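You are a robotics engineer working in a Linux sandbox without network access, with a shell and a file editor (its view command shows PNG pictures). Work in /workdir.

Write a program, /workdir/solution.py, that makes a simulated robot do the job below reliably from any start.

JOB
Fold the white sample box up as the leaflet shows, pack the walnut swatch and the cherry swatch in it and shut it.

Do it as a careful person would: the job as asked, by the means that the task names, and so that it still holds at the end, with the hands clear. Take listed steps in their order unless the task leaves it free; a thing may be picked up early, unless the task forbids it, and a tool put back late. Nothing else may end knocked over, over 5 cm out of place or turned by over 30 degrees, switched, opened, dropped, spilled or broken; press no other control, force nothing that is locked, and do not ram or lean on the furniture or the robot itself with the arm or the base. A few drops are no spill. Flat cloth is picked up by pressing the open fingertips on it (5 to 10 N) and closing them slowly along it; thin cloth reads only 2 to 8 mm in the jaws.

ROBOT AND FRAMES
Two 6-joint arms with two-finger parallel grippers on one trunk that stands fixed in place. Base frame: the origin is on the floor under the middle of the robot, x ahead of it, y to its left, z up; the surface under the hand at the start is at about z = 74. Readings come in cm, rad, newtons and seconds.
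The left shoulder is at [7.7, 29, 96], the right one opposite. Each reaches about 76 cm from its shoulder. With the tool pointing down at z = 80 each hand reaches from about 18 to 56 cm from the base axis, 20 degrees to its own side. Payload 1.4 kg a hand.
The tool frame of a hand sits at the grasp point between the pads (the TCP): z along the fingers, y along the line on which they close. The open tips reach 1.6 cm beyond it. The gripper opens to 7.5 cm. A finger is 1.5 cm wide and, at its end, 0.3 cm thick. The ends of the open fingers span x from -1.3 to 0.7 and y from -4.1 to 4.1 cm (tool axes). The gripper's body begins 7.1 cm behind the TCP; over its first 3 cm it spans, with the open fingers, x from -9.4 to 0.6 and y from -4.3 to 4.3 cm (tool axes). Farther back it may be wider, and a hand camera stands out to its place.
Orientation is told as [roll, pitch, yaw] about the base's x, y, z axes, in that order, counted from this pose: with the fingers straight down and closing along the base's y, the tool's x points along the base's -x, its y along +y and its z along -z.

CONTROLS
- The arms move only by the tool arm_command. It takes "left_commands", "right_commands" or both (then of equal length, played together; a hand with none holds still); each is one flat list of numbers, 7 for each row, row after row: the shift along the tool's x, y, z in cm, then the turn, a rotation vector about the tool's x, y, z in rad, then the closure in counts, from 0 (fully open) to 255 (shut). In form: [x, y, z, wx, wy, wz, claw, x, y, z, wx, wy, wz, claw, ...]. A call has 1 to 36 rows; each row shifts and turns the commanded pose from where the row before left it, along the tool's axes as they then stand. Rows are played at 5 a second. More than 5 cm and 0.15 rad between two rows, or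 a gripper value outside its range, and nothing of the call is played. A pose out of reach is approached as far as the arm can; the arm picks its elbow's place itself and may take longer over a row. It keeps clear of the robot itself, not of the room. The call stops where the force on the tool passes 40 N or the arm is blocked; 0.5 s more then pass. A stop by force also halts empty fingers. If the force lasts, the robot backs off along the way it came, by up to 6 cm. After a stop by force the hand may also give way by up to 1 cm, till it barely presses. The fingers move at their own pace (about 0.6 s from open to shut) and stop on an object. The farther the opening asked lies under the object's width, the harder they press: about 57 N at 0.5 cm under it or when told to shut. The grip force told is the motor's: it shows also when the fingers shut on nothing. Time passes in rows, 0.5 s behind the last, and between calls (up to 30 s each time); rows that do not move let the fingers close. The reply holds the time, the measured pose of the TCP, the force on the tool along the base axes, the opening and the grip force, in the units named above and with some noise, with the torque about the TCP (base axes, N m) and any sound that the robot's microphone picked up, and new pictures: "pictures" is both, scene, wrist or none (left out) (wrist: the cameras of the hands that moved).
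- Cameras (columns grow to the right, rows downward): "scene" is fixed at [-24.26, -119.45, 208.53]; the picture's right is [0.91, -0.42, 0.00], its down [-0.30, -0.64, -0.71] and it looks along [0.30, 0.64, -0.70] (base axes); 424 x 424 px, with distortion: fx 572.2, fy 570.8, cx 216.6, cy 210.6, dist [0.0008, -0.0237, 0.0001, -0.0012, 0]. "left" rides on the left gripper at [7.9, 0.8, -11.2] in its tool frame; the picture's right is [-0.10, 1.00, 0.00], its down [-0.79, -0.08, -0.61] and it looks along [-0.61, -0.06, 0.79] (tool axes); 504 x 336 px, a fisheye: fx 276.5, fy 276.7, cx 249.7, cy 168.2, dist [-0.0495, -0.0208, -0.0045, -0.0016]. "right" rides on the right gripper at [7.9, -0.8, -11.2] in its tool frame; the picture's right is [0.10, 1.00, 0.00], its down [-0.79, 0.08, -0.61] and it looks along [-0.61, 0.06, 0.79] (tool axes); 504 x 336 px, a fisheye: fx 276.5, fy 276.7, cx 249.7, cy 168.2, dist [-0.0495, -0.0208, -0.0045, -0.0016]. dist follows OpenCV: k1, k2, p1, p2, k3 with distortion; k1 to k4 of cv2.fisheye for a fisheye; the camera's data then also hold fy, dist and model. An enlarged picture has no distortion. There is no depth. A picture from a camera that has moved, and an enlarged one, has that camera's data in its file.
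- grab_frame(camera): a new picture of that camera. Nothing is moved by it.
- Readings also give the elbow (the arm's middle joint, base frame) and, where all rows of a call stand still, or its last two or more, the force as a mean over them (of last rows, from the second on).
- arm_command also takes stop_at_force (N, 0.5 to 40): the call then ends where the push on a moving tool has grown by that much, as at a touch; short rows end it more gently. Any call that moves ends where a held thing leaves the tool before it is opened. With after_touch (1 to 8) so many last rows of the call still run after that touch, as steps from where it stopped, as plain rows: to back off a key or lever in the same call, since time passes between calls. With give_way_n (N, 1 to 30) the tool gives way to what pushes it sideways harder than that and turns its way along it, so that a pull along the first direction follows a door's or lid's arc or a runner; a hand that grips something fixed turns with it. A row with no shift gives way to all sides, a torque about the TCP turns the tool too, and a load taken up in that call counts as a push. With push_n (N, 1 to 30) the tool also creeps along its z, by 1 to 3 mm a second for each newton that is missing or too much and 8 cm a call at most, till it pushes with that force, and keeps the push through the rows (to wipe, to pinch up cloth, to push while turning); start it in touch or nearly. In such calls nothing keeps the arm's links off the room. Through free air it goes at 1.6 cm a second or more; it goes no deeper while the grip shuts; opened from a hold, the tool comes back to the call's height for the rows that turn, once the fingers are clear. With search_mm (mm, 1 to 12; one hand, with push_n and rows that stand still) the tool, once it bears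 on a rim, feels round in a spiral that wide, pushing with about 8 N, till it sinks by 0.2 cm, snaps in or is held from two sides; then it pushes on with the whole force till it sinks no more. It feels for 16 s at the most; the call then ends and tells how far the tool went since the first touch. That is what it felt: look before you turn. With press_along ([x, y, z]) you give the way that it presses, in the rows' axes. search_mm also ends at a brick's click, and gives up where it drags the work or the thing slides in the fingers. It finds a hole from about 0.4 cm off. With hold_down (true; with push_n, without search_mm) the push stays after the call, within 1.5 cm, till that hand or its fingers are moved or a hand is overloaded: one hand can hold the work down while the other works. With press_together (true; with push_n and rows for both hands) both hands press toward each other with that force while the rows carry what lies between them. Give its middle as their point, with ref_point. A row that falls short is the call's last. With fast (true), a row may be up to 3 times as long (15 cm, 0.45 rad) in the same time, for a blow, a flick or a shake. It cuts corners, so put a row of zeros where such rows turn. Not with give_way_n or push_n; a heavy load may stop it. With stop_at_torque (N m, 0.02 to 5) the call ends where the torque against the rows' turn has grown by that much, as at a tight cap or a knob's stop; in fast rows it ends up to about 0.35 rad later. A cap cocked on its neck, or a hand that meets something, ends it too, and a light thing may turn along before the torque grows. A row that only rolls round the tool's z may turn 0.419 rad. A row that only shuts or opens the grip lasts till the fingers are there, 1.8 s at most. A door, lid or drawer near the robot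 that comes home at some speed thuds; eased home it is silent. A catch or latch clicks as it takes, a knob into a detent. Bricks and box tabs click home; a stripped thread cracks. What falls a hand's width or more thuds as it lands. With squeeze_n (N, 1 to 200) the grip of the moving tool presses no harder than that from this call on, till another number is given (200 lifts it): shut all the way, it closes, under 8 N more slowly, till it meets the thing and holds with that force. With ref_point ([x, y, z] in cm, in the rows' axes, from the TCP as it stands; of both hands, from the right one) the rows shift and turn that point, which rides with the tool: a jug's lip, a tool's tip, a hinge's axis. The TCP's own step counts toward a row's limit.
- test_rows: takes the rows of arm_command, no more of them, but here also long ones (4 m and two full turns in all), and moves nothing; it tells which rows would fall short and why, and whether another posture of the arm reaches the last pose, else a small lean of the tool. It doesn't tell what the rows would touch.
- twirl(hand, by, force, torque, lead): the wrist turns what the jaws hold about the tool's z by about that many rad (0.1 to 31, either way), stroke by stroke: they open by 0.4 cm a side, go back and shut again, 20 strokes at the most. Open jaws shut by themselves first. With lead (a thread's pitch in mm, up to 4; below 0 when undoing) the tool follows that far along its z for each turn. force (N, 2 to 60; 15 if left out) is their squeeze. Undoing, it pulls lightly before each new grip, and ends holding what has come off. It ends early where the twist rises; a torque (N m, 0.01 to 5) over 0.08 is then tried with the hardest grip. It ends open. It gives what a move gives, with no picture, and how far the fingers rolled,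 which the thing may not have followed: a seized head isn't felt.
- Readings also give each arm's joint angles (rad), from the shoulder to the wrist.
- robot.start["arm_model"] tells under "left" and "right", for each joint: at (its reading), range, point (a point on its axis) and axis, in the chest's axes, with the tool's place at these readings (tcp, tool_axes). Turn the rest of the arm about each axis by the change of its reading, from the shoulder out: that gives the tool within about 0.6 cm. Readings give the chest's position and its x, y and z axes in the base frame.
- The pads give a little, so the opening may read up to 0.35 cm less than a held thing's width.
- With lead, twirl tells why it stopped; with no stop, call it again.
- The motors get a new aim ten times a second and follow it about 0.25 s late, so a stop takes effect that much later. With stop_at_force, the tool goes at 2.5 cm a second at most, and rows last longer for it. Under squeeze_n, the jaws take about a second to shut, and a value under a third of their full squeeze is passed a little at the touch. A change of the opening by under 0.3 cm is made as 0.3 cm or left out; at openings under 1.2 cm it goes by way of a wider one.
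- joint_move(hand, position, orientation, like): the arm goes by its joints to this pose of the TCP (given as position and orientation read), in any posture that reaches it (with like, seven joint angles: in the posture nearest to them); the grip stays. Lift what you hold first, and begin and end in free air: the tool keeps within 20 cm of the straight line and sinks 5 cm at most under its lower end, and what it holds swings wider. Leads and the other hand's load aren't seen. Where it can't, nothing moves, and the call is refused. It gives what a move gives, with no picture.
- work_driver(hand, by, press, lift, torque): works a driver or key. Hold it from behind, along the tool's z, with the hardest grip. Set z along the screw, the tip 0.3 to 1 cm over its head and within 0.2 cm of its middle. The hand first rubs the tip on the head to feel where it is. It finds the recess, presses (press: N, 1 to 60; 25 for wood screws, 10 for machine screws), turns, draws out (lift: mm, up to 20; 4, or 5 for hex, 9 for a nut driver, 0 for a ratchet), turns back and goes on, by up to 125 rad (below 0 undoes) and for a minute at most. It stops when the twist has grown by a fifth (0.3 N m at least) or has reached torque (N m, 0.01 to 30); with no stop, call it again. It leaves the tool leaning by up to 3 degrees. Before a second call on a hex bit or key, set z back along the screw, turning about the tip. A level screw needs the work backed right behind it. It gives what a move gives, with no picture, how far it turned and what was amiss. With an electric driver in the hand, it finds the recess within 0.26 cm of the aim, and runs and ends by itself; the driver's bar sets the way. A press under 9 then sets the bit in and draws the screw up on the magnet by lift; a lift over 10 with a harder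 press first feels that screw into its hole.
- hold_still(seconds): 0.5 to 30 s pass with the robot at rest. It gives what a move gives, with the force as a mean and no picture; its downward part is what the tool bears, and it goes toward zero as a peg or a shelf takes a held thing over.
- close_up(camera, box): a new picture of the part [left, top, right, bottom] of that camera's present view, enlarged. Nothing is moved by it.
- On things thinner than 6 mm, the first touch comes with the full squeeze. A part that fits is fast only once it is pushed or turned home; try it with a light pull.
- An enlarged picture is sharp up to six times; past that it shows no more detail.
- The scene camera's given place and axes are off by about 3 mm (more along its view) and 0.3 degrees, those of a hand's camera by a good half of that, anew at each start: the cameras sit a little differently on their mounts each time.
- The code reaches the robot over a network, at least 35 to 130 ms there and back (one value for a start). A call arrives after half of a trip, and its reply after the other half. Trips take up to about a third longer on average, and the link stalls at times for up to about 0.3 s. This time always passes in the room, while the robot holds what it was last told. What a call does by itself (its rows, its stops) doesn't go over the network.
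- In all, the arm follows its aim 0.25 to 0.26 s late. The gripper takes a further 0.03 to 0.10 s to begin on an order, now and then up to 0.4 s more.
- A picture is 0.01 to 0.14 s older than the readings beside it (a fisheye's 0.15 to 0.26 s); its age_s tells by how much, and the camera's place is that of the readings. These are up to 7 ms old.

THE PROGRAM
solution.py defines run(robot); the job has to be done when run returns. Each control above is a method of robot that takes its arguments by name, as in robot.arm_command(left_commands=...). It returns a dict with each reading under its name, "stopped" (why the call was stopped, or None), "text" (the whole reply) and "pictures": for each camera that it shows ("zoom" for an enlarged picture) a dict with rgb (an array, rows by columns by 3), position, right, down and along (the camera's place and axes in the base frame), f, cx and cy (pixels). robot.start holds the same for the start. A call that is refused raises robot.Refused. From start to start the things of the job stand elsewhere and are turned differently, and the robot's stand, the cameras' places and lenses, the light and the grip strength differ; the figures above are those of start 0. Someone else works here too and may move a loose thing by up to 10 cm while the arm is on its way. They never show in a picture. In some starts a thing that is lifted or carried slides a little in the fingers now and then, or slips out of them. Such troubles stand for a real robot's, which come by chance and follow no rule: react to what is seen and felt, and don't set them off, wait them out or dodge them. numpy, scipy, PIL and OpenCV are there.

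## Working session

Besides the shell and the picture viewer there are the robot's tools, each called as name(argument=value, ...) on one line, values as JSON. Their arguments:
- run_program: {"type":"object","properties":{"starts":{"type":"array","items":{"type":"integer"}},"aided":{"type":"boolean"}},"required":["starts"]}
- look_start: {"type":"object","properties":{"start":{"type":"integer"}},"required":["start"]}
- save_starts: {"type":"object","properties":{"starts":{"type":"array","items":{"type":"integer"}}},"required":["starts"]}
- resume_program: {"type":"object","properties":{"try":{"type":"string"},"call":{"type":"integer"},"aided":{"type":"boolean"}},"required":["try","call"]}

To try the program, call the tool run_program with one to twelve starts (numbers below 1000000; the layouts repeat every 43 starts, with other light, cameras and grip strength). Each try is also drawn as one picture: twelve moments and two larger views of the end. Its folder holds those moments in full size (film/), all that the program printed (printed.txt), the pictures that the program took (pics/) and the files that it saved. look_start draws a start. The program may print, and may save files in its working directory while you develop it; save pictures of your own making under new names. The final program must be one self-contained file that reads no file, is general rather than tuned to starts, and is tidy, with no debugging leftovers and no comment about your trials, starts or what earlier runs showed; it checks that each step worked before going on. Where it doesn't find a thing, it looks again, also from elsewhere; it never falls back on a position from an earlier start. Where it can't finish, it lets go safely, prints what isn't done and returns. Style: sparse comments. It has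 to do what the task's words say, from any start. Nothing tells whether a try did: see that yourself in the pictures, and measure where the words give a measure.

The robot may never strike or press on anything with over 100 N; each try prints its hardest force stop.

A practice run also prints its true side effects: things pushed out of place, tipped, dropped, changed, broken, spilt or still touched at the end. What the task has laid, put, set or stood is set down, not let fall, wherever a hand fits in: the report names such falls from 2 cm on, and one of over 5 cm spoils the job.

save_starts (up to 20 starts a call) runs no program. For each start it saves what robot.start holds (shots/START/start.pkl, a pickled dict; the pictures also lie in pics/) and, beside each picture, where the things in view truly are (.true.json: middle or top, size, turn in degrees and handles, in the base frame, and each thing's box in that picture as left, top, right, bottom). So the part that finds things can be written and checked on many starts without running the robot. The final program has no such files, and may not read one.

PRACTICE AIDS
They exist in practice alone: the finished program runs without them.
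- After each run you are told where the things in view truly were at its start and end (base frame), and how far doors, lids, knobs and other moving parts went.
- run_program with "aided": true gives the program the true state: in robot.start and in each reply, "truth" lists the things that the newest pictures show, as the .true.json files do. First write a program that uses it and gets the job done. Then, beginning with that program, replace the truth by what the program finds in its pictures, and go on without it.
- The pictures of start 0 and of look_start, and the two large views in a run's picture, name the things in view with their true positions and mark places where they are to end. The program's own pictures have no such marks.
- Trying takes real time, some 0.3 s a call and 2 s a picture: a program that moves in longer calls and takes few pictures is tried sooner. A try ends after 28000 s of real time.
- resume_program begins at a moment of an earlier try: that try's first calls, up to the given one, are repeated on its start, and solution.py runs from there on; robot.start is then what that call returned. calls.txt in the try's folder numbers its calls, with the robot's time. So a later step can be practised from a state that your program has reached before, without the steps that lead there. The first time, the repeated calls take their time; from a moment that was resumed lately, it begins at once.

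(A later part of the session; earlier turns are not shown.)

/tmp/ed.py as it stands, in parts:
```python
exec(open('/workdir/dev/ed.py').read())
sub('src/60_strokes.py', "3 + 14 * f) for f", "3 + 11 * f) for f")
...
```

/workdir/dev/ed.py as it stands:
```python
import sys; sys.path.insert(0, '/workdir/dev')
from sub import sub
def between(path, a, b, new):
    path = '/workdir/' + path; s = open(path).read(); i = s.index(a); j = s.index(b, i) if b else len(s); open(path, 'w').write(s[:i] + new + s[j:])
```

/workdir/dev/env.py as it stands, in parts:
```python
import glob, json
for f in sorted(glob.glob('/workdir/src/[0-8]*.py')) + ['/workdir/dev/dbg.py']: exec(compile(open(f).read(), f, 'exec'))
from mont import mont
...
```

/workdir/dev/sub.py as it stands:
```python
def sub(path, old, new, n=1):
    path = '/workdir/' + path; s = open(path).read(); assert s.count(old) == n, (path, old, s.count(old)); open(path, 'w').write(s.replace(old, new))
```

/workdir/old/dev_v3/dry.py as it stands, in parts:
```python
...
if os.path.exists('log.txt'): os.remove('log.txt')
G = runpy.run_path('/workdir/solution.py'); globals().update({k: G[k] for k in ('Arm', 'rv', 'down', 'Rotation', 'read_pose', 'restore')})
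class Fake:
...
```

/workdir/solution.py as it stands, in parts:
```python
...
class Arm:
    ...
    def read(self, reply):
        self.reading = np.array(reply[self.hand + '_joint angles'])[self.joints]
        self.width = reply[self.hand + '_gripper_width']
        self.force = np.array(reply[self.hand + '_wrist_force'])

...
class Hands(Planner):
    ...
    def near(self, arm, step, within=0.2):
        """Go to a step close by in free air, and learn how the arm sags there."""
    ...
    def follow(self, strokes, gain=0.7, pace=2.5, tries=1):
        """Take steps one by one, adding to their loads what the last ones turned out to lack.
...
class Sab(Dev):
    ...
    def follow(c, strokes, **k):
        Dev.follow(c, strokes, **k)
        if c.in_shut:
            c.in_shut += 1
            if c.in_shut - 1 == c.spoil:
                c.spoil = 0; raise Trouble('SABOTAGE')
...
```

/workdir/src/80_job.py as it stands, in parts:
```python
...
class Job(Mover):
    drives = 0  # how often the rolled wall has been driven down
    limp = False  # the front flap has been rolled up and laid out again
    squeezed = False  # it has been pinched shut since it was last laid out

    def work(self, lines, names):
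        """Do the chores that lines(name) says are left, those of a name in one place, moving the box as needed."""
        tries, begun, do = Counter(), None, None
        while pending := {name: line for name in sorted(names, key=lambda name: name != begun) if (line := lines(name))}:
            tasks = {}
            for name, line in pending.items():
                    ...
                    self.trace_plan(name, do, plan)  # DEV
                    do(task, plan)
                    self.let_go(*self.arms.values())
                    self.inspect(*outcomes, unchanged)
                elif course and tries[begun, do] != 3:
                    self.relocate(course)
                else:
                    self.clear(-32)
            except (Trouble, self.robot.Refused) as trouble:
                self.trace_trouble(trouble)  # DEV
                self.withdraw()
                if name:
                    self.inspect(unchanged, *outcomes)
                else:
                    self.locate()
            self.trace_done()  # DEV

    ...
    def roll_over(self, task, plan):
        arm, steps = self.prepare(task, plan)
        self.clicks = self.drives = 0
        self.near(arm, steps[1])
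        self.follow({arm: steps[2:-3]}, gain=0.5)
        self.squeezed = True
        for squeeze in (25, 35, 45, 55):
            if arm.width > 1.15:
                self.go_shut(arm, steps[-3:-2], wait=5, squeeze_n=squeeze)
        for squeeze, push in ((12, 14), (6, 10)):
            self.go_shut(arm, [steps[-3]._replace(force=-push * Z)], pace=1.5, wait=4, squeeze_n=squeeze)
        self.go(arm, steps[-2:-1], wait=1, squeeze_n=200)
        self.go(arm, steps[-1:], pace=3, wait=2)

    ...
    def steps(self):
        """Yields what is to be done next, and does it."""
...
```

```bash
cd /workdir; cat dev/dbg.py; cat dev/full.py; cat src/65_tasks.py
```

```text
import pickle, os, sys, time, io
np.set_printoptions(precision=2, suppress=True, linewidth=170)
SHORT = {'left side': 'near side', 'right side': 'far side', 'left front ear': 'near front ear', 'right front ear': 'far front ear',
         'left back ear': 'near back ear', 'right back ear': 'far back ear', 'front wall': 'front', 'wall top': 'top', 'inner wall': 'inner',
         'back wall': 'back', 'lid': 'lid', 'lid flap': 'tuck', 'left lid wing': 'near wing', 'right lid wing': 'far wing'}
ABBR = {n: ''.join(w[0] for w in n.split()).upper() if ' ' in n else n for n in NAMES}
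def truth(rep): return {t['name'].replace('white sample box ', ''): t for t in rep.get('truth', [])}
def true_angles(rep): return {SHORT[n]: t['now'] for n, t in truth(rep).items() if n in SHORT}
def log(*a):
    with open('log.txt', 'a') as f: print(*a, file=f)
class Counted:
    def __init__(s, robot, n=0): s.r = robot; s.n = n; s.start = robot.start; s.Refused = robot.Refused
    def __getattr__(s, k):
        f = getattr(s.r, k)
        def g(*a, **kw):
            s.n += 1
            try: rep = f(*a, **kw)
            except s.Refused as e: log('   !! #%d REFUSED' % s.n, k, str(e)[:200]); raise
            if k != 'close_up':
                odd = [l for l in rep['text'].split('\n') if not l.startswith(('time_s', 'left_', 'right_', 'chest', 'left joints', 'right joints', 'stops so far', 'head pan'))]
                if odd: log('   !! #%d' % s.n, k, ' | '.join(odd)[:300])
            return rep
        return g
class Pk(pickle.Pickler):
    def persistent_id(s, o):
        if isinstance(o, type) and globals().get(o.__name__) is o and o.__name__ not in ('Counter', 'Rotation'): return o.__name__
        if isinstance(o, Counted): return 'ROBOT'
class Un(pickle.Unpickler):
    def persistent_load(s, n): return globals().get(n)
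def dumps(o): b = io.BytesIO(); Pk(b).dump(o); return b.getvalue()
def load_all(path):
    out = []
    with open(path, 'rb') as f:
        while f.peek(1): out.append(Un(f).load())
    return out
def local(c, p): s = c.box.shape(); return s.R[0].T @ (p - s.t[0])
def draw(view, box):
    box.place(view, box.x); im = view.rgb[..., ::-1].copy(); shape = box.shape()
    idx, P, uv, n = view.borders(shape); off, st = view.edges(uv, n, np.full(len(uv), 2.0))
    for p, s in zip(uv, st): cv2.circle(im, tuple(int(v * 16) for v in p), 14, (0, 200, 0) if s > 0.25 else (0, 0, 255), -1, cv2.LINE_AA, 4)
    return im
def revive(rec):
    """A view from a dumped record."""
    v = View(dict(rec['pic'], rgb=cv2.imdecode(rec['png'], 1)), rec['balls']); v.arm, v.q, v.mount = rec['arm'], rec['q'], rec['mount']; return v
class Dev(Job):
    verbose = 1; T = {}; dump = True
    def take(c, reply):
        Job.take(c, reply); c.T = c.T | true_angles(reply)
    def snap(c, arm, box=WIDE):
        view = Job.snap(c, arm, box); o = c.other(arm); p, R = read_pose(c.reply, arm.hand); M = R @ view.mount[1]
        view.rec = dict(n=c.robot.n, png=cv2.imencode('.png', view.rgb)[1], arm=deepcopy(arm), q=view.q, mount=view.mount, balls=o.balls(o.q)[len(HAND):], box=deepcopy(c.box), truth=truth(c.reply), T=c.T,
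                        pic=dict(f=view.f, cx=view.centre[0], cy=view.centre[1], position=p + R @ view.mount[0], right=M[:, 0], down=M[:, 1], along=M[:, 2]))
        return view
    def save(c, view, **more):
        if c.dump:
            with open('looks.pkl', 'ab') as f: f.write(dumps(view.rec | more))
    def err(c, box):
        t = truth(c.reply).get('white sample box')
        if not t: return '(%.1f %.1f %.0f)' % tuple(box.pose) + ' '.join('%s=%.0f' % (ABBR[k], box.angle(k)) for k in NAMES if abs(box.angle(k)) > 3 and not 86 < box.angle(k) < 94)
        e = box.pose - [*t['centre'][:2], t['yaw']]
        return 'err(%.1f %.1f %.0f) ' % (e[0], e[1], (e[2] + 180) % 360 - 180) + ' '.join('%s=%.0f/%.0f' % (ABBR[k], box.angle(k), v) for k, v in c.T.items() if abs(box.angle(k) - v) > 3)
    def trace_look(c, view, box, guesses):
        c.save(view, guesses=guesses, got=box); name = next(iter(guesses[0]), None)
        log('  #%d look %s %d/%d%s' % (c.robot.n, view.arm.hand[0], box.found, box.missed, '' if sound(box) else ' UNSOUND'), c.err(box))
    def trace_inspect(c, views, fits, scores, names):
        box = fits[0]; c.save(views[0], got=box, doubts=c.doubts); c.save(views[1], got=box, narrow=True)
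        log('  #%d NARROW%s' % (c.robot.n, '' if sound(box) else ' UNSOUND'), ABBR[names[0]], np.round([box.angle(n) for n in names]), 'true', np.round([c.T.get(n, np.nan) for n in names]), 'eye', local(c, views[1].eye).round(),
            ' '.join('%d/%d%s' % (f.found, f.missed, '*' * int(f.shape().differs(box.shape()))) for f in fits[:4]))
    def trace_survey(c, views, pose, merit):
        for v in views: c.save(v, survey=True)
        log('survey', c.box.pose, c.err(c.box), 'z %.2f' % c.table, 'leaflet', pose, '%.2f' % merit, 'table', c.top[0].min(0), c.top[0].max(0), [deg(a.offset).round(1) for a in c.arms.values()])
        for k, t in truth(c.robot.start).items():
            if 'swatch' in k or 'leaflet' in k: log('   true', k, t['centre'], t['yaw'])
    def trace_spot(c, view, pose, merit):
        ts = [t for k, t in truth(c.reply).items() if 'swatch' in k]; t = min(ts, key=lambda t: norm(t['centre'][:2] - pose[:2]), default=None)
        log('  #%d spot' % view.rec['n'], pose, '%.2f' % merit, t and (t['name'][:3], t['centre'], t['yaw'], t['tilt']))
    def trace_move(c, goal): log('#%d MOVE' % c.robot.n, c.box.pose, '->', goal)
    def trace_trouble(c, e): log('#%d TROUBLE' % c.robot.n, repr(e), c.state())
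    def trace_plan(c, name, do, plan):
        log('#%d %s %s: %s %s merit %.2f help %s' % (c.robot.n, do.__name__.upper(), name, plan.arm.hand, plan.option, plan.merit, plan.help))
    def state(c):
        t = truth(c.reply).get('white sample box')
        return 't=%.0f ' % c.reply['time_s'] + ' '.join('%s=%.0f' % (ABBR[k], c.T[k]) for k in NAMES if k in c.T and abs(c.T[k]) > 1.5) + ' ' + str(t and (*t['centre'], t['yaw'], t['tilt']))
    def trace_done(c):
        log('#%d = %s' % (c.robot.n, c.state()), '| est', c.err(c.box))
        if c.dump:
            os.makedirs('st', exist_ok=True); open('st/%d.pkl' % c.robot.n, 'wb').write(dumps({k: v for k, v in c.__dict__.items() if k != 'view'} | {'n': c.robot.n}))
    def trace(c, arm, step, lag):
        if not c.verbose: return
        B = c.box.shape().R[0]; _, _, pts, ax = arm.fk(arm.q); at = arm.where(step.point); W = np.array([70, 130, 100, 10, 10, 10]); t = truth(c.reply).get('white sample box')
        F = np.linalg.lstsq(cross(ax, at - pts) / W[:, None], (arm.aim - arm.reading) * SERVO / W, rcond=None)[0]
        ch = {k: v for k, v in c.T.items() if abs(v - c.__dict__.setdefault('shown', {}).get(k, 0)) > 1}; c.shown.update(ch)
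        log('      #%d %s at %s lag %s F %s ff %s w%.1f' % (c.robot.n, arm.hand[0], local(c, at).round(1), (lag @ B).round(1), (F @ B).round(0), (step.force @ B).round(0), arm.width), ' '.join('%s=%.0f' % (ABBR[k], v) for k, v in ch.items()), t and (*t['centre'][:2], t['yaw']))
    def carry(c, swatch, goals, least):
        log('#%d CARRY' % c.robot.n, swatch.pose, 'shade %.2f' % swatch.shade, '->', goals[0][0] if goals else None); out = Job.carry(c, swatch, goals, least); log('   to', out); return out
    def note(c, swatch): log('   note', swatch.pose, 'shade %.2f' % swatch.shade); Job.note(c, swatch)
    def nudge(c, swatch): log('   NUDGE'); return Job.nudge(c, swatch)
    def find_swatches(c, *a, **k): Job.find_swatches(c, *a, **k); c.trace_done()
    def slide(c, way, angle): log('  #%d slide' % c.robot.n, way, '%.0f' % angle); return Job.slide(c, way, angle)
    def stages(c):
        w = lambda lines, names: lambda: c.work(lines, names)
        return dict(survey=c.survey, clear=lambda: c.clear(-25), inner=w(c.front_chores, ['inner']), sides=w(c.flap_chores, SIDES), ears=lambda: c.finish(c.ear_chores, EARS), front=w(c.front_chores, ['front wall']),
                    wings=lambda: c.finish(c.flap_chores, WINGS + ['tuck']), back=w(c.lid_chores, ['back wall']), pack=c.pack, lid=w(c.lid_chores, ['lid']))
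def restore(path, robot=None, cls=None):
    d = load_all(path)[0]; c = (cls or Dev).__new__(cls or Dev); c.contents = {}; c.__dict__.update(d); c.view = None
    for a in c.arms.values(): a.__dict__.setdefault('sag', 0)
    if robot: c.robot = Counted(robot, d['n']); c.take(robot.start)
    return c
def drive(c, first='survey', last='lid'):
    S = c.stages(); names = list(S); t0 = time.time()
    try:
        for k in names[names.index(first):names.index(last) + 1]: log('== %s (real %.0f s, cpu %.0f s)' % (k, time.time() - t0, time.process_time())); S[k]()
        log('FINISHED', c.state()); print('finished')
    except (Trouble, c.robot.Refused) as e:
        log('GAVE UP in', k, repr(e), c.state()); print('gave up in', k, e); c.withdraw()
    for arm in c.arms.values(): c.park(arm)
    log('END', c.state())
def find_state(robot):
    """The saved state whose last reply is robot.start."""
    import glob
    key = (robot.start['time_s'], tuple(robot.start['left_position']), tuple(robot.start['right_position'])); best = None
    for p in open('/workdir/dev/resume.txt').read().split():
        r = load_all('/workdir/runs/%s/st/%s.pkl' % tuple(p.split('@')[:2]))[0]['reply']
        d = abs(r['time_s'] - key[0]) / 30 + norm(np.subtract(r['left_position'], key[1])) + norm(np.subtract(r['right_position'], key[2]))
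        if best is None or d < best[0]: best = d, p
    log('resuming', best); run, n, *stages = best[1].split('@')
    return restore('/workdir/runs/%s/st/%s.pkl' % (run, n), robot), stages
def run(robot): drive(Dev(Counted(robot)))
# Tasks: each stroke with the ways in which it may be done

ALONG = {'inner': (-2.4, -1.2, 0, 1.2, 2.4), 'side': (-5.5, -3, 0, 3, 5.5), 'wing': (19.3, 21, 22.8, 24.5),
         'tuck': (-5.5, -3, 0, 3, 5.5)}
PITCHES = (-28, -14, 0, 14, 28)
FRONT, LID = ['front', 'top', 'inner'], ['back', 'lid', 'tuck']
SIDES, WINGS = ['far side', 'near side'], ['near wing', 'far wing']
EARS = ['near back ear', 'far back ear', 'near front ear', 'far front ear']


def upright(spot, force, width, yaw, lean, towards):
    return 0.5 * np.cos(rad(lean))


def pressing(shape, spots, force):
    """A hand holds the card down with both fingertips."""
    ways = product(spots, range(0, 360, 30), (-40, *PITCHES))
    task = Task(shape, press, [(spot, force, OPEN, yaw, pitch, yaw) for spot, yaw, pitch in ways], liking=upright)
    task.room -= 0.7
    return task


def leaning(shape, spots, force, towards):
    """A hand holds the card down with shut fingers while it leans out of the other one's way."""
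    ways = product(spots, [force], [0.0], range(0, 360, 45), (20, 35), (towards - 35, towards, towards + 35))
    return Task(shape, press, ways, liking=upright)


def nipping(shape, name):
    along = ALONG[name.split()[-1]]
    return Task(shape, nip, product([name], along, (1, -1), PITCHES), [name],
                lambda name, at, body, pitch: -abs(pitch) / 40 - abs(at - np.mean(along)) / 50)


def sweeping(shape, name, limit):
    kind, out = name.split()[-1], WAY[NAMES.index(name), 0]
    spots, force = {'side': ([('base', out * u, v) for u in (-5, -1.5) for v in (-6, -3, 0, 3, 6)], 25),
                    'wing': ([('lid', out * u, v) for u in (-5, -1.5) for v in (17, 19.5, 22, 25)], 20),
                    'tuck': ([('lid', u, v) for u in (-4.5, 0, 4.5) for v in (16, 18)], 20)}[kind]
    ways = product([name], [limit], ALONG[kind], (1, -1), PITCHES, ((12, 12), (12, 32), (24, 24)))
    return Task(shape, sweep, ways, [name], lambda *way: -abs(way[4]) / 50 - way[5][0] / 200, pressing(shape, spots, force))


def turning_in(shape, name):
    end, side = WAY[NAMES.index(name), 1], BLANK[name][0]
    ways = [(name, 1, lean) for lean in (5, 15, 24)] + [(name, -1, lean) for lean in (26, 30, 34)]
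    return Task(shape, fold_ear, ways, [name, side], lambda name, body, lean: 0.2 * body - abs(lean - 20) / 100,
                pressing(shape, [('base', u, -end * v) for u in (-4, 0, 4) for v in (2, 6, 10)], 16))


def fronting(shape, stroke, *details):
    return Task(shape, stroke, product((-2.2, 0, 2.2), (1, -1), PITCHES, *zip(details)), FRONT + EARS[2:],
                lambda along, body, pitch, *_: -abs(pitch) / 60 - abs(along) / 20,
                leaning(shape, [('base', 0, v) for v in (3, 5.5)], 25, -90))


def in_base(shape):
    return leaning(shape, [('base', u, v) for u in (-4, 0, 4) for v in (-2, 1.5)], 14, 90)


def lifting(shape):
    return Task(shape, lift_lid, product(WINGS, (1, -1), (0, 8, 16)), WINGS, helper=in_base(shape))


def swinging(shape, home):
    helper = in_base(shape)
    if home:
        helper = Task(shape.folded({'back': 90, 'lid': 62}), tuck_in, product((-3, 0, 3), (1, -1), PITCHES), FRONT + LID,
                      lambda along, body, pitch: -abs(pitch) / 40 - abs(along) / 10, nearest=5)
    return Task(shape, swing_lid, product((-3, 0, 3), range(-90, 91, 30), (48, 55), [home]), LID,
                lambda along, yaw, lean, home: lean / 50 - abs(along) / 20, helper)


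def locking(shape):
    return Task(shape, lock_front, product((-2.2, 0, 2.2), (1, -1), PITCHES), FRONT + EARS[2:],
                lambda along, body, pitch: -abs(pitch - 10) / 40 - abs(along) / 10)


def closing(shape):
    return Task(shape, press_lid, product((-3, 0, 3), (1, -1), PITCHES), FRONT + LID,
                lambda along, body, pitch: -abs(pitch) / 40 - abs(along) / 10)


def carrying(shape, swatch, goals):
    """Goals are (pose, height of the floor, height of the approach), the best first."""
    leans = [(0, 0), *product((12, 24, 36), [0]), (12, 180), (24, 180), *product((10,), (-90, 90)),
             *product((18,), (-135, -45, 45, 135))]

    def liking(swatch, goal, body, flip, along, lean):
        rank = [goal is other for other in goals].index(True)
        return -lean[0] / 40 - abs(lean[0] * np.sin(rad(lean[1]))) / 15 - abs(along) / 5 - rank / 20
    return Task(shape, carry, product([swatch], goals, (0, 180), (0, 180), (0, -2.5, 2.5), leans), liking=liking)
```

```bash
cd /workdir; cp old/src_v12/80_job.py src/80_job.py
python3 - <<'E'
exec(open('/workdir/dev/ed.py').read())
sub('src/80_job.py', """        self.clicks = self.drives = 0
        self.near(arm, steps[1])
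        self.follow({arm: steps[2:-3]}, gain=0.5)""", """        self.clicks, self.drives, self.limp = 0, 0, False
        self.near(arm, steps[1])
        self.follow({arm: steps[2:-3]}, gain=0.5)""")
sub('src/80_job.py', "limp = False  # the front flap has been rolled up and laid out again", "limp = False  # the front flap was curled and has just been laid out again")
E
cat > dev/final.py <<'E'
import glob, re
s = ''.join(open(p).read() for p in sorted(glob.glob('/workdir/src/[0-8]*.py')))
s = re.sub(r' as trouble:\n( *self\.trace_trouble)', r':\n\1', s)
s = ''.join(l for l in s.splitlines(True) if not l.rstrip().endswith('# DEV'))
s = s.rstrip() + '\n'
assert 'trace' not in s and 'DEV' not in s
open('/workdir/solution.py', 'w').write(s)
print(len(s.splitlines()), 'lines')
E
python3 - < dev/final.py; python3 -m pyflakes solution.py 2>&1 | head; python3 -c "
import ast;ast.parse(open('solution.py').read())"; grep -n "print\|open(" solution.py; grep -n "#" solution.py | cut -c1-170
cp -r src old/src_v13
```

```text
2286 lines
python3.13: No module named pyflakes
2281:        print(f'Not done from {step} on: {trouble}.')
68:# The blank
151:           for u in (-5.45, 5.45)]  # the slots for the tabs
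242:# The arms
244:SERVO = np.array([80, 80, 80, 10, 10, 10]) * 100.0  # N cm per rad
245:FLEX = rad([0.12, 0.05, 0.05, 0.3, 0.35, 0.5]) / 100  # rad per N cm
246:FRICTION = rad([0.2, 0.7, 0.45, 0.2, 0.35, 0.25])  # by which a moving joint trails its aim
247:PLATFORM = np.array([3.65, 0, 82.15]), np.array([13.65, 45, 4.35])  # middle and half size
252:LINKS = np.r_[[3.8] * 3, np.repeat(np.linspace(4.4, 5.2, 6)[1:], 2), np.linspace(5.5, 4, 6)]  # radii, from the wrist on
418:# Pictures
441:        self.tone = self.log[..., 2] - self.log[..., 0] - 0.6 * lines  # high on card, low on wood and on cut edges
499:    last = None  # the joint angles of the last picture
600:# Finding things
603:LEAFLET = np.array([42, 29.7, 63.3])  # width, height and slope in degrees
732:# Moving and looking
735:WIDE, NARROW = [20, 0, 484, 335], [90, 0, 410, 20]  # parts of a hand camera's picture
929:# Planning
931:BARE, FAIR, GOOD, AMPLE = 0.1, 0.45, 1.1, 1.5  # merits of a plan, about its least clearance
1098:# Strokes: each gives a list of (step, creases' angles there)
1100:MOMENT = 17.0  # N cm that it takes to bend a long crease
1104:            False: ((152, 6, 239), (163, 7, 248), (172, 9, 257), (175, 12, 260))}  # angle, force, its direction
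1409:# Tasks: each stroke with the ways in which it may be done
1503:# Carrying strokes out
1580:# Looking
1604:    fresh = False  # nothing has touched the box since it was last seen as a whole
1829:# Moving the box and the swatches
2010:# The job
2012:Chore = namedtuple('Chore', 'do task outcomes')  # the first outcome is the one hoped for
2020:    drives = 0  # how often the rolled wall has been driven down
2021:    limp = False  # the front flap was curled and has just been laid out again
2022:    squeezed = False  # it has been pinched shut since it was last laid out
2272:         'tuck': (108, 40, ((53, 0), (35, 0)))}  # how far to bend, where it must stay, where it and its ears may stay
```

```bash
cd /workdir; cat src/75_eyes.py
```

```text
# Looking

class Swatch:
    def __init__(self, pose, floor, shade):
        self.pose, self.floor, self.shade = pose, floor, shade

    @property
    def block(self):
        return np.array([*self.pose[:2], self.floor + SWATCH[2] / 2]), SWATCH / 2, turn(Z, self.pose[2])


def swatch_border(pose, floor):
    return oblong(*SWATCH[:2])[0] @ turn(Z, pose[2]).T + [*pose[:2], floor]


def evidence(box):
    return box.found - 1.5 * box.missed


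def sound(box, odds=1.3):
    return box.found > 40 and box.found > odds * box.missed


class Eyes(Hands):
    fresh = False  # nothing has touched the box since it was last seen as a whole

    def fit(self, views, folds, pose=None):
        box = self.box.fitted(views[0], folds, pose)
        for view in views[1:]:
            found, missed = box.found, box.missed
            box = box.fitted(view, {name: box.angle(name) for name in folds}, sigma=3)
            box.found, box.missed = box.found + found, box.missed + missed
        return box

    def match(self, views, guesses, reach=14):
        """The box fitted to pictures from each guess of its creases, and sought if it is not where it was."""
        fits = [self.fit(views, folds) for folds in guesses]
        best = max(fits, key=evidence)
        for i, folds in enumerate(guesses if reach and best.found < 2.5 * best.missed else ()):
            self.box.place(views[0], self.box.x)
            pose, _ = search(views[:1], box_rim(self.box.shape().folded(folds)), paler, self.box.pose, reach, 36, 0.4)
            moved = self.fit(views, folds, pose)
            if sound(moved) and evidence(moved) > max(evidence(fits[i]), 0) + 30:
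                fits[i] = moved
        return fits

    def look(self, arm, folds={}, reach=14):
        self.view = self.snap(arm)
        box, = self.match([self.view], [folds], reach)
        self.trace_look(self.view, box, [folds])  # DEV
        if sound(box):
            self.adopt(box)
        self.box.place(self.view, self.box.x)
        return box

    def wood(self, view):
        """The table's colour in a view."""
        grid = np.stack(np.meshgrid(np.arange(18., 80, 2), np.arange(-50., 50, 2), [self.table]), -1).reshape(-1, 3)
        colours = view.colours(grid[None, self.inland(grid) > 2])[0]
        tone = colours[:, 2] - colours[:, 0]
        return np.nanmedian(colours[tone <= np.nanpercentile(tone, 40)], 0)

    def suggest(self, view, box, guesses):
        """Angles of the guessed creases that put card where a view is white, and cut edges or table where it is brown."""
        names, starts, view = list(guesses[0]), np.array([list(folds.values()) for folds in guesses]), deepcopy(view)
        box.place(view, box.x)
        for swatch in self.swatches:
            view.blank_out(*swatch.block)
        shape, eye, moving = box.shape(), view.eye, CARRIED[[NAMES.index(name) for name in names]].any(0)
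        rim = np.flatnonzero(moving[EDGE_PANEL])[::4]
        swept = np.vstack([shape.folded(dict(zip(names, angles))).edge(rim, 0 * rim)[0]
                           for angles in self.random.uniform(starts.min(0) - 15, starts.max(0) + 15, (60, len(names)))])
        within = np.zeros(view.tone.shape, np.uint8)
        cv2.fillConvexPoly(within, cv2.convexHull(view.project(swept)[0].clip(-999, 1999).astype(np.int32)), 1)
        pixels = np.argwhere(cv2.dilate(within, np.ones((9, 9))) & np.isfinite(view.tone))
        chosen = tuple(self.random.permutation(pixels)[:9000].T)
        rays = view.rays[chosen] @ view.M.T
        area = (view.project(swept.mean(0))[1] / view.f) ** 2 * max(len(pixels) / 9000, 1)
        faces = view.colours(shape.edge(RIM, 0 * RIM)[0][None] * 0.8 + 0.2 * shape.t[0])[0]
        card, wood = np.nanpercentile(faces[:, 2] - faces[:, 0], 60), self.wood(view) @ [-1, 0, 1]
        brown = np.nan_to_num((card - view.tone) / max(card - wood, 0.15))
        brown = np.clip(1.6 * brown + cv2.morphologyEx(brown, cv2.MORPH_TOPHAT, np.ones((5, 5))) - 0.55, 0, 1)[chosen]
        ground = eye + rays * ((self.table - eye[2]) / np.minimum(rays[:, 2], -0.01))[:, None]
        leaflet = block_gap(with_radii(np.linspace(ground, (ground + eye) / 2, 8, axis=1), 0), *self.things['leaflet'])
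        bare = (1 - brown) * (self.inland(ground) > 1) * (ground[:, 0] > 19) * (leaflet > 1.5)
        still = shape.cast(eye, rays, ~moving)

        def misfit(angles):
            first, cut = shape.folded(dict(zip(names, angles))).cast(eye, rays, moving, still)
            return area * np.where(np.isinf(first), bare, np.abs(cut - brown)).sum()
        return [dict(zip(names, angles)) for angles in likeliest(misfit, starts, self.random)]

    def confirm(self, arm):
        """Check from where a hand is that the box still stands as planned with."""
        before = self.box.pose
        self.box.may_have_moved(0.3, 1)
        box = self.look(arm)
        if norm((self.box.pose - before) * [1, 1, 0.2]) > 2 or box.missed > max(box.found, 30) and not self.fresh:
            raise Trouble('the box is not where it was')

    def peer(self, target, tried, names=(), distance=27):
        """Bring a camera to a place apart from the tried ones where it sees a point and these creases; gives its arm."""
        shapes, choices = self.shapes(), []
        task = Task(shapes[0], gaze, product([target], distance + np.array([0, -5, 6]), range(-120, 121, 30), (0, 15, 30, 45)))
        task.room = np.min([card_room(task.steps, {0: shape}, ()) - 1 for shape in shapes], 0)
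        eyes = task.steps.tcp[:, 0] + task.steps.R[:, 0] @ [7.9, 0, -11.2]
        merits = [(shapes[0].insight(eye, target, names) if names else 0) - abs(far - distance) / 8 - lean / 60
                  - max(16 - shapes[0].gap(with_radii(eye[None], 0)), 0) / 3 - sum(max(3 - norm(eye - e) / 6, 0) for e in tried)
                  for eye, (_, far, _, lean) in zip(eyes, task.options)]
        for arm in self.arms.values():
            good, room, _ = self.rate(arm, task)
            for i in good[room > 0.9]:
                step, = task.way(shapes[0], task.options[i])
                choices.append((0.4 * norm(arm.solve(step)[0] - arm.q) - merits[i], i, arm.hand, step))
        for _, i, hand, step in sorted(choices)[:4]:
            tried.append(eyes[i])
            self.let_go(*self.arms.values())
            with suppress(Trouble):
                self.park(self.other(self.arms[hand]))
                self.reach(self.arms[hand], step, wait=2)
                return self.arms[hand]

    def locate(self, arm=None):
        """Find the box again: from where a hand is, else from better places."""
        self.box.may_have_moved(0.4, 1.5)
        self.fresh, tried = False, []
        if not arm or not sound(self.look(arm), 2.5):
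            for distance in (27, 27, 33, 33, 33):
                if (arm := self.peer(self.box.shape().t[0], tried, distance=distance)) and sound(self.look(arm)):
                    self.fresh = True
                    return
            raise Trouble('the box cannot be made out')

    def inspect(self, *guesses):
        """Find out where the box is and which guess of some creases holds, from as many places as it takes."""
        names, tried, self.fresh = list(guesses[0]), [], False
        guesses = self.doubts = [{name: folds[name] for name in names} for folds in guesses]
        scores = 25.0 * (np.arange(len(guesses)) == 0)
        self.box.expect({name: angle for name in NAMES if abs(angle := self.box.angle(name)) > 20}, 1.2)
        self.box.expect(guesses[0], 5)
        for attempt, distance in enumerate((27, 27, 27, 33, 33, 33)):
            shape = self.box.shape()
            middle = np.mean([shape.at(name, *np.mean(BLANK[name][3][0], 0)) for name in names], 0)
            if not (arm := self.peer(0.75 * middle + 0.25 * shape.t[0], tried, names, distance)):
                continue
            self.box.may_have_moved(0.4, 1.5)
            views = self.snap(arm), self.snap(arm, NARROW)
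            fits = self.match(views, guesses)
            best = max(fits, key=evidence)
            surprise = best.shape().differs(fits[0].shape())
            if surprise or not sound(best, 10 if best.shape().differs(shape) else 5):
                more = self.suggest(views[1], best, guesses)
                fits += [self.fit(views, folds, best.pose) for folds in more]
                guesses, scores = guesses + more, np.r_[scores, [scores.max() - 60] * len(more)]
            if sound(max(fits, key=evidence)):
                scores = scores + [evidence(box) for box in fits]
                order = np.argsort(-scores)[:6]
                fits, scores = [fits[i] for i in order], scores[order]
                guesses = [{name: box.angle(name) for name in names} for box in fits]
                lead = scores[0] - max((s for s, box in zip(scores, fits) if box.shape().differs(fits[0].shape())), default=-1e3)
                self.fresh = sound(fits[0])
                if self.fresh:
                    self.adopt(fits[0])
            self.trace_inspect(views, fits, scores, names)  # DEV
            if self.fresh and (lead > 60 and sound(fits[0], 3) and not surprise or attempt >= 2):
                self.box.expect(guesses[0], 1.2)
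                self.doubts = []
                return
        raise Trouble('the box cannot be made out')

    def survey(self):
        """Find the blank, the leaflet, the table's edges and the swatches."""
        self.things['leaflet'] = leaflet_block([45, 0, 0], TABLE, 200)
        self.box.put([38, 10, 0], 20, 90)
        views = []
        for x, y, z, yaw, lean in ((30, 26, 104, -12, 38), (35, 14, 96, 70, 8), (33, 22, 97, 20, 25)):
            for arm in sorted(self.arms.values(), key=lambda arm: -arm.side * arm.where()[1]):
                if y < 20:
                    self.park(self.other(arm))
                R = down(arm.side * yaw, lean, arm.side * yaw)
                self.reach(arm, Step(np.array([x, arm.side * y, z]), R, ZERO), wait=2)
                views.append(self.snap(arm))
            fits = []
            for view in (view for view in views if view.arm.hand == 'left'):
                pose, _ = search([view], box_rim(self.box.shape()), paler, self.box.pose, 28, 180, 0.4)
                fits.append(self.box.fitted(view, pose=pose))
            if len(views) > 2 and max(map(evidence, fits)) > 120:
                break
        else:
            raise Trouble('the blank was not found')
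        self.box.put(max(fits, key=evidence).pose, 2, 5)
        for view in views * 2:
            if sound(box := self.box.fitted(view)):
                self.adopt(box)
        for view in views:
            self.box.place(view, self.box.x * ~np.isin(np.arange(len(self.box.x)), self.box.own(view.arm)[6:12]))
        shape = self.box.shape()
        self.top = table_outline(views, shape)
        pose, merit = search(views, leaflet_rim(self.table), paler, np.array([60, 15, 0]), 30, 45, 0.4,
                             lambda places: shape.gap(with_radii(places[:, None] + self.table * Z, 0)) > 2)
        self.things['leaflet'] = leaflet_block(pose, self.table, LEAFLET[0] if merit > 0.3 else 200)
        self.trace_survey(views, pose, merit)  # DEV
        self.find_swatches(views)

    def spot(self, view, pose, reach, floor):
        """The likeliest swatch near a pose in a view, apart from the known ones; None if there is none."""
        def allowed(places):
            apart = [block_gap(with_radii(places[:, None] + s.block[0] * Z, 0), *s.block) > 2 for s in self.swatches]
            return np.all([self.inland(places) > 2.8, places[:, 0] > 16, *apart], 0)

        wood, view = self.wood(view), view.unmasked()
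        for swatch in self.swatches:
            view.blank_out(*swatch.block)
        pose, _ = search([view], swatch_rim(floor, True), redder_than(wood), pose, reach, 90, 0.4, allowed)
        pose, merit = search([view], swatch_rim(floor), redder_than(wood), pose, 1.5, 12, 0.1)
        self.trace_spot(view, pose, merit)  # DEV
        if merit > 0.62:
            points, out = swatch_rim(floor)(view, pose)
            inside = (points - 0.5 * out) @ turn(Z, pose[2]).T + [*pose[:2], 0]
            return Swatch(pose, floor, np.nanmedian((view.colours(inside[None]) - wood) @ [1, 0, -1]))

    def note(self, swatch):
        self.swatches.append(swatch)
        self.things[swatch] = swatch.block

    def forget(self, swatch):
        self.swatches.remove(swatch)
        del self.things[swatch]

    def review(self):
        """Look at each swatch from close by, so that their shades compare."""
        for swatch in list(self.swatches):
            self.forget(swatch)
            self.find_swatches(first=[swatch.pose[:2]])

    def find_swatches(self, views=(), first=()):
        """Look till both swatches are known."""
        def more():
            yield from sorted(views, key=lambda view: view.arm.side)
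            for x, y in (*first, (52, -16), (30, -20), (48, 5), (45, -35), (28, 5), (40, 30), (62, -10), (25, -35)):
                if arm := self.peer(np.array([x, y, self.table]), [], distance=30):
                    self.look(arm)
                    yield self.view

        views_left = more()
        while len(self.swatches) < 2:
            view = next(views_left, None)
            if view is None:
                raise Trouble('a swatch was not found')
            while len(self.swatches) < 2 and (swatch := self.spot(view, np.array([42, -5, 0]), 40, self.table)):
                self.note(swatch)
```

```bash
cd /workdir; python3 - <<'E'
import ast, builtins, dis, types, re
src = open('solution.py').read()
ns = {}
exec(compile(src, 'solution.py', 'exec'), ns)
def walk(co):
    yield co
    for c in co.co_consts:
        if isinstance(c, types.CodeType): yield from walk(c)
used = set()
for co in walk(compile(src, 'solution.py', 'exec')):
    for i in dis.get_instructions(co):
        if i.opname in ('LOAD_GLOBAL',):
            used.add(i.argval)
            if i.argval not in ns and not hasattr(builtins, i.argval): print('undefined', i.argval, co.co_name)
t = ast.parse(src)
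for n in ast.walk(t):
    if isinstance(n, (ast.FunctionDef, ast.ClassDef)) and len(re.findall(r'\b%s\b' % n.name, src)) < 2 and not n.name.startswith('__'): print('unused', n.name)
for k in ns:
    if len(re.findall(r'\b%s\b' % k, src)) < 2 and not k.startswith('__'): print('unused global', k)
print(max(map(len, src.splitlines())))
E
grep -n -A3 "except (Trouble" solution.py | head -30
```

```text
unused run
unused global run
137
1974:            except (Trouble, self.robot.Refused):
1975-                place = next((arm.where()[:2] for arm in self.arms.values() if len(arm.load)), place)
1976-                self.withdraw()
1977-            self.find_swatches(first=[place])
--
2056:            except (Trouble, self.robot.Refused):
2057-                self.withdraw()
2058-                if name:
2059-                    self.inspect(unchanged, *outcomes)
--
2280:    except (Trouble, robot.Refused) as trouble:
2281-        print(f'Not done from {step} on: {trouble}.')
2282-        with suppress(Trouble, robot.Refused):
2283-            job.withdraw()
```

run_program(starts=[40,41,42,130,131,132,133,134,135,136,137,138], aided=false)

```text
start 40: the program ran to its end; ended at 1517 s after 848 calls; force stops 2, the hardest at 43 N; side effects: none; picture: runs/084_start40/film.png
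truly, at the start (base frame, cm): white sample box middle [35.8, 24.8, 74.1], turned 25.0 degrees; walnut swatch middle [39.7, -17.7, 74.8], turned -80.0 degrees; white sample box inside top [35.7, 24.9, 74.3], turned 25.0 degrees; cherry swatch middle [41.7, -4.4, 74.8], turned -25.0 degrees; white sample box left side middle [24.9, 19.7, 74.1], turned to 0.0 degrees (shut 90.0, open 0.0); white sample box front wall middle [40.2, 15.2, 74.1], turned to -0.0 degrees (shut 90.0, open 0.0); white sample box back wall middle [31.4, 34.3, 74.1], turned to -0.0 degrees (shut 90.0, open 0.0); white sample box left front ear middle [29.4, 10.0, 74.1], turned to -0.0 degrees (shut 90.0, open 0.0); white sample box wall top middle [41.4, 12.8, 74.1], turned to -0.0 degrees (shut 90.0, open 0.0); white sample box left back ear middle [20.5, 29.2, 74.1], turned to 0.0 degrees (shut 90.0, open 0.0); white sample box inner wall middle [42.5, 10.4, 74.1], turned to 0.0 degrees (shut 90.0, open 0.0); white sample box right side middle [46.7, 29.8, 74.1], turned to 0.0 degrees (shut 90.0, open 0.0); white sample box right front ear middle [51.2, 20.1, 74.1], turned to -0.0 degrees (shut 90.0, open 0.0); white sample box right back ear middle [42.3, 39.3, 74.1], turned to 0.0 degrees (shut 90.0, open 0.0); white sample box lid middle [27.2, 43.4, 74.1], turned to 0.0 degrees (shut 90.0, open 0.0); white sample box left lid wing middle [17.0, 39.0, 74.1], turned to 0.0 degrees (shut 90.0, open 0.0)
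truly, at the end (base frame, cm): white sample box middle [45.3, -15.3, 74.1], turned 6.0 degrees; walnut swatch middle [49.1, -13.9, 75.1], turned 96.0 degrees; white sample box inside top [45.2, -15.1, 74.3], turned 6.0 degrees; cherry swatch middle [41.0, -15.6, 75.1], turned -81.0 degrees; white sample box left front ear middle [39.4, -23.8, 76.5], turned to 89.6 degrees (shut 90.0, open 0.0); white sample box wall top middle [46.1, -23.1, 78.8], turned to 93.4 degrees (shut 90.0, open 0.0); white sample box front wall middle [46.2, -23.4, 76.5], turned to 89.4 degrees (shut 90.0, open 0.0); white sample box inner wall middle [46.1, -22.7, 76.5], turned to 85.7 degrees (shut 90.0, open 0.0); white sample box lid flap middle [46.0, -22.2, 76.3], turned to 84.8 degrees (shut 90.0, open 0.0); white sample box left side middle [35.7, -16.3, 76.5], turned to 90.0 degrees (shut 90.0, open 0.0); white sample box left lid wing middle [36.1, -15.8, 76.7], turned to 89.9 degrees (shut 90.0, open 0.0); white sample box right front ear middle [52.8, -22.3, 76.5], turned to 89.6 degrees (shut 90.0, open 0.0); white sample box lid middle [45.2, -14.6, 78.5], turned to 94.9 degrees (shut 90.0, open 0.0); white sample box left back ear middle [37.4, -8.2, 76.5], turned to 89.4 degrees (shut 90.0, open 0.0); white sample box right lid wing middle [54.3, -13.8, 76.7], turned to 90.9 degrees (shut 90.0, open 0.0); white sample box right side middle [54.9, -14.2, 76.5], turned to 89.7 degrees (shut 90.0, open 0.0)
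truly, parts that move: white sample box left side turns from 90 (shut) to 0 (open) degrees: 0 at the start, 0 to 153 on the way, 90 at the end; white sample box front wall turns from 90 (shut) to 0 (open) degrees: -0 at the start, -0.2 to 91.5 on the way, 89.4 at the end; white sample box back wall turns from 90 (shut) to 0 (open) degrees: -0 at the start, -1.3 to 90.5 on the way, 87.5 at the end; white sample box left front ear turns from 90 (shut) to 0 (open) degrees: -0 at the start, -43.8 to 172 on the way, 89.6 at the end; white sample box wall top turns from 90 (shut) to 0 (open) degrees: -0 at the start, -0.5 to 97.6 on the way, 93.4 at the end; white sample box left back ear turns from 90 (shut) to 0 (open) degrees: 0 at the start, -53.2 to 172 on the way, 89.4 at the end; white sample box inner wall turns from 90 (shut) to 0 (open) degrees: 0 at the start, 0 to 108.5 on the way, 85.7 at the end; white sample box right side turns from 90 (shut) to 0 (open) degrees: 0 at the start, 0 to 152.7 on the way, 89.7 at the end

start 41: the program ran to its end; ended at 1258 s after 758 calls; force stops 0; side effects: none; picture: runs/084_start41/film.png
truly, at the start (base frame, cm): white sample box middle [41.8, 19.1, 74.1], turned 17.0 degrees; walnut swatch middle [53.0, -15.0, 74.8], turned -111.0 degrees; white sample box inside top [41.8, 19.3, 74.3], turned 17.0 degrees; cherry swatch middle [30.7, -22.0, 74.8], turned -91.0 degrees; white sample box left side middle [30.3, 15.7, 74.1], turned to 0.0 degrees (shut 90.0, open 0.0); white sample box left back ear middle [27.3, 25.7, 74.1], turned to 0.0 degrees (shut 90.0, open 0.0); white sample box back wall middle [38.8, 29.2, 74.1], turned to -0.0 degrees (shut 90.0, open 0.0); white sample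 box left front ear middle [33.4, 5.4, 74.1], turned to -0.0 degrees (shut 90.0, open 0.0); white sample box front wall middle [44.8, 9.0, 74.1], turned to -0.0 degrees (shut 90.0, open 0.0); white sample box wall top middle [45.6, 6.5, 74.1], turned to -0.0 degrees (shut 90.0, open 0.0); white sample box left lid wing middle [25.3, 35.9, 74.1], turned to 0.0 degrees (shut 90.0, open 0.0); white sample box lid middle [35.9, 38.8, 74.1], turned to -0.0 degrees (shut 90.0, open 0.0); white sample box right side middle [53.3, 22.6, 74.1], turned to 0.0 degrees (shut 90.0, open 0.0); white sample box inner wall middle [46.3, 3.9, 74.1], turned to 0.0 degrees (shut 90.0, open 0.0); white sample box right back ear middle [50.3, 32.6, 74.1], turned to 0.0 degrees (shut 90.0, open 0.0); white sample box right front ear middle [56.4, 12.3, 74.1], turned to -0.0 degrees (shut 90.0, open 0.0)
truly, at the end (base frame, cm): white sample box middle [42.7, -9.4, 74.1], turned 11.0 degrees; walnut swatch middle [45.8, -7.7, 75.1], turned -79.0 degrees; white sample box inside top [42.7, -9.2, 74.3], turned 11.0 degrees; cherry swatch middle [38.4, -9.9, 75.1], turned 101.0 degrees; white sample box left front ear middle [37.6, -18.4, 76.5], turned to 89.6 degrees (shut 90.0, open 0.0); white sample box wall top middle [44.2, -17.1, 78.8], turned to 94.2 degrees (shut 90.0, open 0.0); white sample box front wall middle [44.3, -17.4, 76.5], turned to 89.4 degrees (shut 90.0, open 0.0); white sample box inner wall middle [44.2, -16.7, 76.5], turned to 85.0 degrees (shut 90.0, open 0.0); white sample box lid flap middle [44.1, -16.3, 76.3], turned to 84.7 degrees (shut 90.0, open 0.0); white sample box left side middle [33.2, -11.3, 76.5], turned to 89.7 degrees (shut 90.0, open 0.0);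 white sample box left lid wing middle [33.6, -10.7, 76.7], turned to 90.0 degrees (shut 90.0, open 0.0); white sample box right front ear middle [50.9, -15.7, 76.5], turned to 89.6 degrees (shut 90.0, open 0.0); white sample box lid middle [42.6, -8.7, 78.5], turned to 95.0 degrees (shut 90.0, open 0.0); white sample box left back ear middle [34.3, -3.1, 76.5], turned to 89.4 degrees (shut 90.0, open 0.0); white sample box right lid wing middle [51.6, -7.1, 76.7], turned to 91.1 degrees (shut 90.0, open 0.0); white sample box right side middle [52.2, -7.5, 76.5], turned to 89.8 degrees (shut 90.0, open 0.0)
truly, parts that move: white sample box left side turns from 90 (shut) to 0 (open) degrees: 0 at the start, 0 to 154.9 on the way, 89.7 at the end; white sample box left back ear turns from 90 (shut) to 0 (open) degrees: 0 at the start, -59.2 to 172 on the way, 89.4 at the end; white sample box back wall turns from 90 (shut) to 0 (open) degrees: -0 at the start, -1.2 to 90.5 on the way, 87.5 at the end; white sample box left front ear turns from 90 (shut) to 0 (open) degrees: -0 at the start, -51 to 172 on the way, 89.6 at the end; white sample box front wall turns from 90 (shut) to 0 (open) degrees: -0 at the start, -0.3 to 90.7 on the way, 89.4 at the end; white sample box wall top turns from 90 (shut) to 0 (open) degrees: -0 at the start, -0.5 to 97.5 on the way, 94.2 at the end; white sample box left lid wing turns from 90 (shut) to 0 (open) degrees: 0 at the start, 0 to 172 on the way, 90 at the end; white sample box lid turns from 90 (shut) to 0 (open) degrees: -0 at the start, -2 to 95 on the way, 95 at the end

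start 42: the program ran to its end; ended at 1142 s after 723 calls; force stops 0; side effects: none; picture: runs/084_start42/film.png
truly, at the start (base frame, cm): white sample box middle [48.1, 10.2, 74.1], turned -4.0 degrees; walnut swatch middle [37.4, -19.1, 74.8], turned 64.0 degrees; white sample box inside top [48.1, 10.4, 74.3], turned -4.0 degrees; cherry swatch middle [54.9, -18.9, 74.8], turned 28.0 degrees; white sample box left side middle [36.1, 11.1, 74.1], turned to 0.0 degrees (shut 90.0, open 0.0); white sample box left back ear middle [36.9, 21.5, 74.1], turned to 0.0 degrees (shut 90.0, open 0.0); white sample box back wall middle [48.9, 20.7, 74.1], turned to -0.0 degrees (shut 90.0, open 0.0); white sample box left front ear middle [35.3, 0.4, 74.1], turned to -0.0 degrees (shut 90.0, open 0.0); white sample box left lid wing middle [38.6, 31.8, 74.1], turned to 0.0 degrees (shut 90.0, open 0.0); white sample box front wall middle [47.3, -0.3, 74.1], turned to -0.0 degrees (shut 90.0, open 0.0); white sample box lid middle [49.6, 30.7, 74.1], turned to 0.0 degrees (shut 90.0, open 0.0); white sample box wall top middle [47.1, -3.0, 74.1], turned to -0.0 degrees (shut 90.0, open 0.0); white sample box inner wall middle [46.9, -5.6, 74.1], turned to 0.0 degrees (shut 90.0, open 0.0); white sample box right side middle [60.1, 9.4, 74.1], turned to 0.0 degrees (shut 90.0, open 0.0); white sample box right back ear middle [60.8, 19.8, 74.1], turned to 0.0 degrees (shut 90.0, open 0.0); white sample box lid flap middle [50.3, 40.2, 74.1], turned to 0.0 degrees (shut 90.0, open 0.0)
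truly, at the end (base frame, cm): white sample box middle [43.8, -10.5, 74.1], turned 4.0 degrees; walnut swatch middle [47.5, -9.4, 75.1], turned -86.0 degrees; white sample box inside top [43.8, -10.3, 74.3], turned 4.0 degrees; cherry swatch middle [39.6, -10.2, 75.1], turned -85.0 degrees; white sample box left front ear middle [37.7, -18.8, 76.5], turned to 89.6 degrees (shut 90.0, open 0.0); white sample box wall top middle [44.4, -18.3, 78.8], turned to 91.8 degrees (shut 90.0, open 0.0); white sample box front wall middle [44.5, -18.6, 76.5], turned to 89.4 degrees (shut 90.0, open 0.0); white sample box inner wall middle [44.4, -17.9, 76.5], turned to 87.3 degrees (shut 90.0, open 0.0); white sample box lid flap middle [44.4, -17.5, 76.3], turned to 84.6 degrees (shut 90.0, open 0.0); white sample box left side middle [34.2, -11.2, 76.5], turned to 89.7 degrees (shut 90.0, open 0.0); white sample box left lid wing middle [34.6, -10.7, 76.7], turned to 89.5 degrees (shut 90.0, open 0.0); white sample box lid middle [43.8, -9.8, 78.5], turned to 95.0 degrees (shut 90.0, open 0.0); white sample box left back ear middle [36.2, -3.2, 76.5], turned to 89.4 degrees (shut 90.0, open 0.0); white sample box right lid wing middle [52.9, -9.3, 76.7], turned to 92.1 degrees (shut 90.0, open 0.0); white sample box right side middle [53.5, -9.7, 76.5], turned to 89.7 degrees (shut 90.0, open 0.0); white sample box back wall middle [43.2, -2.2, 76.5], turned to 87.5 degrees (shut 90.0, open 0.0)
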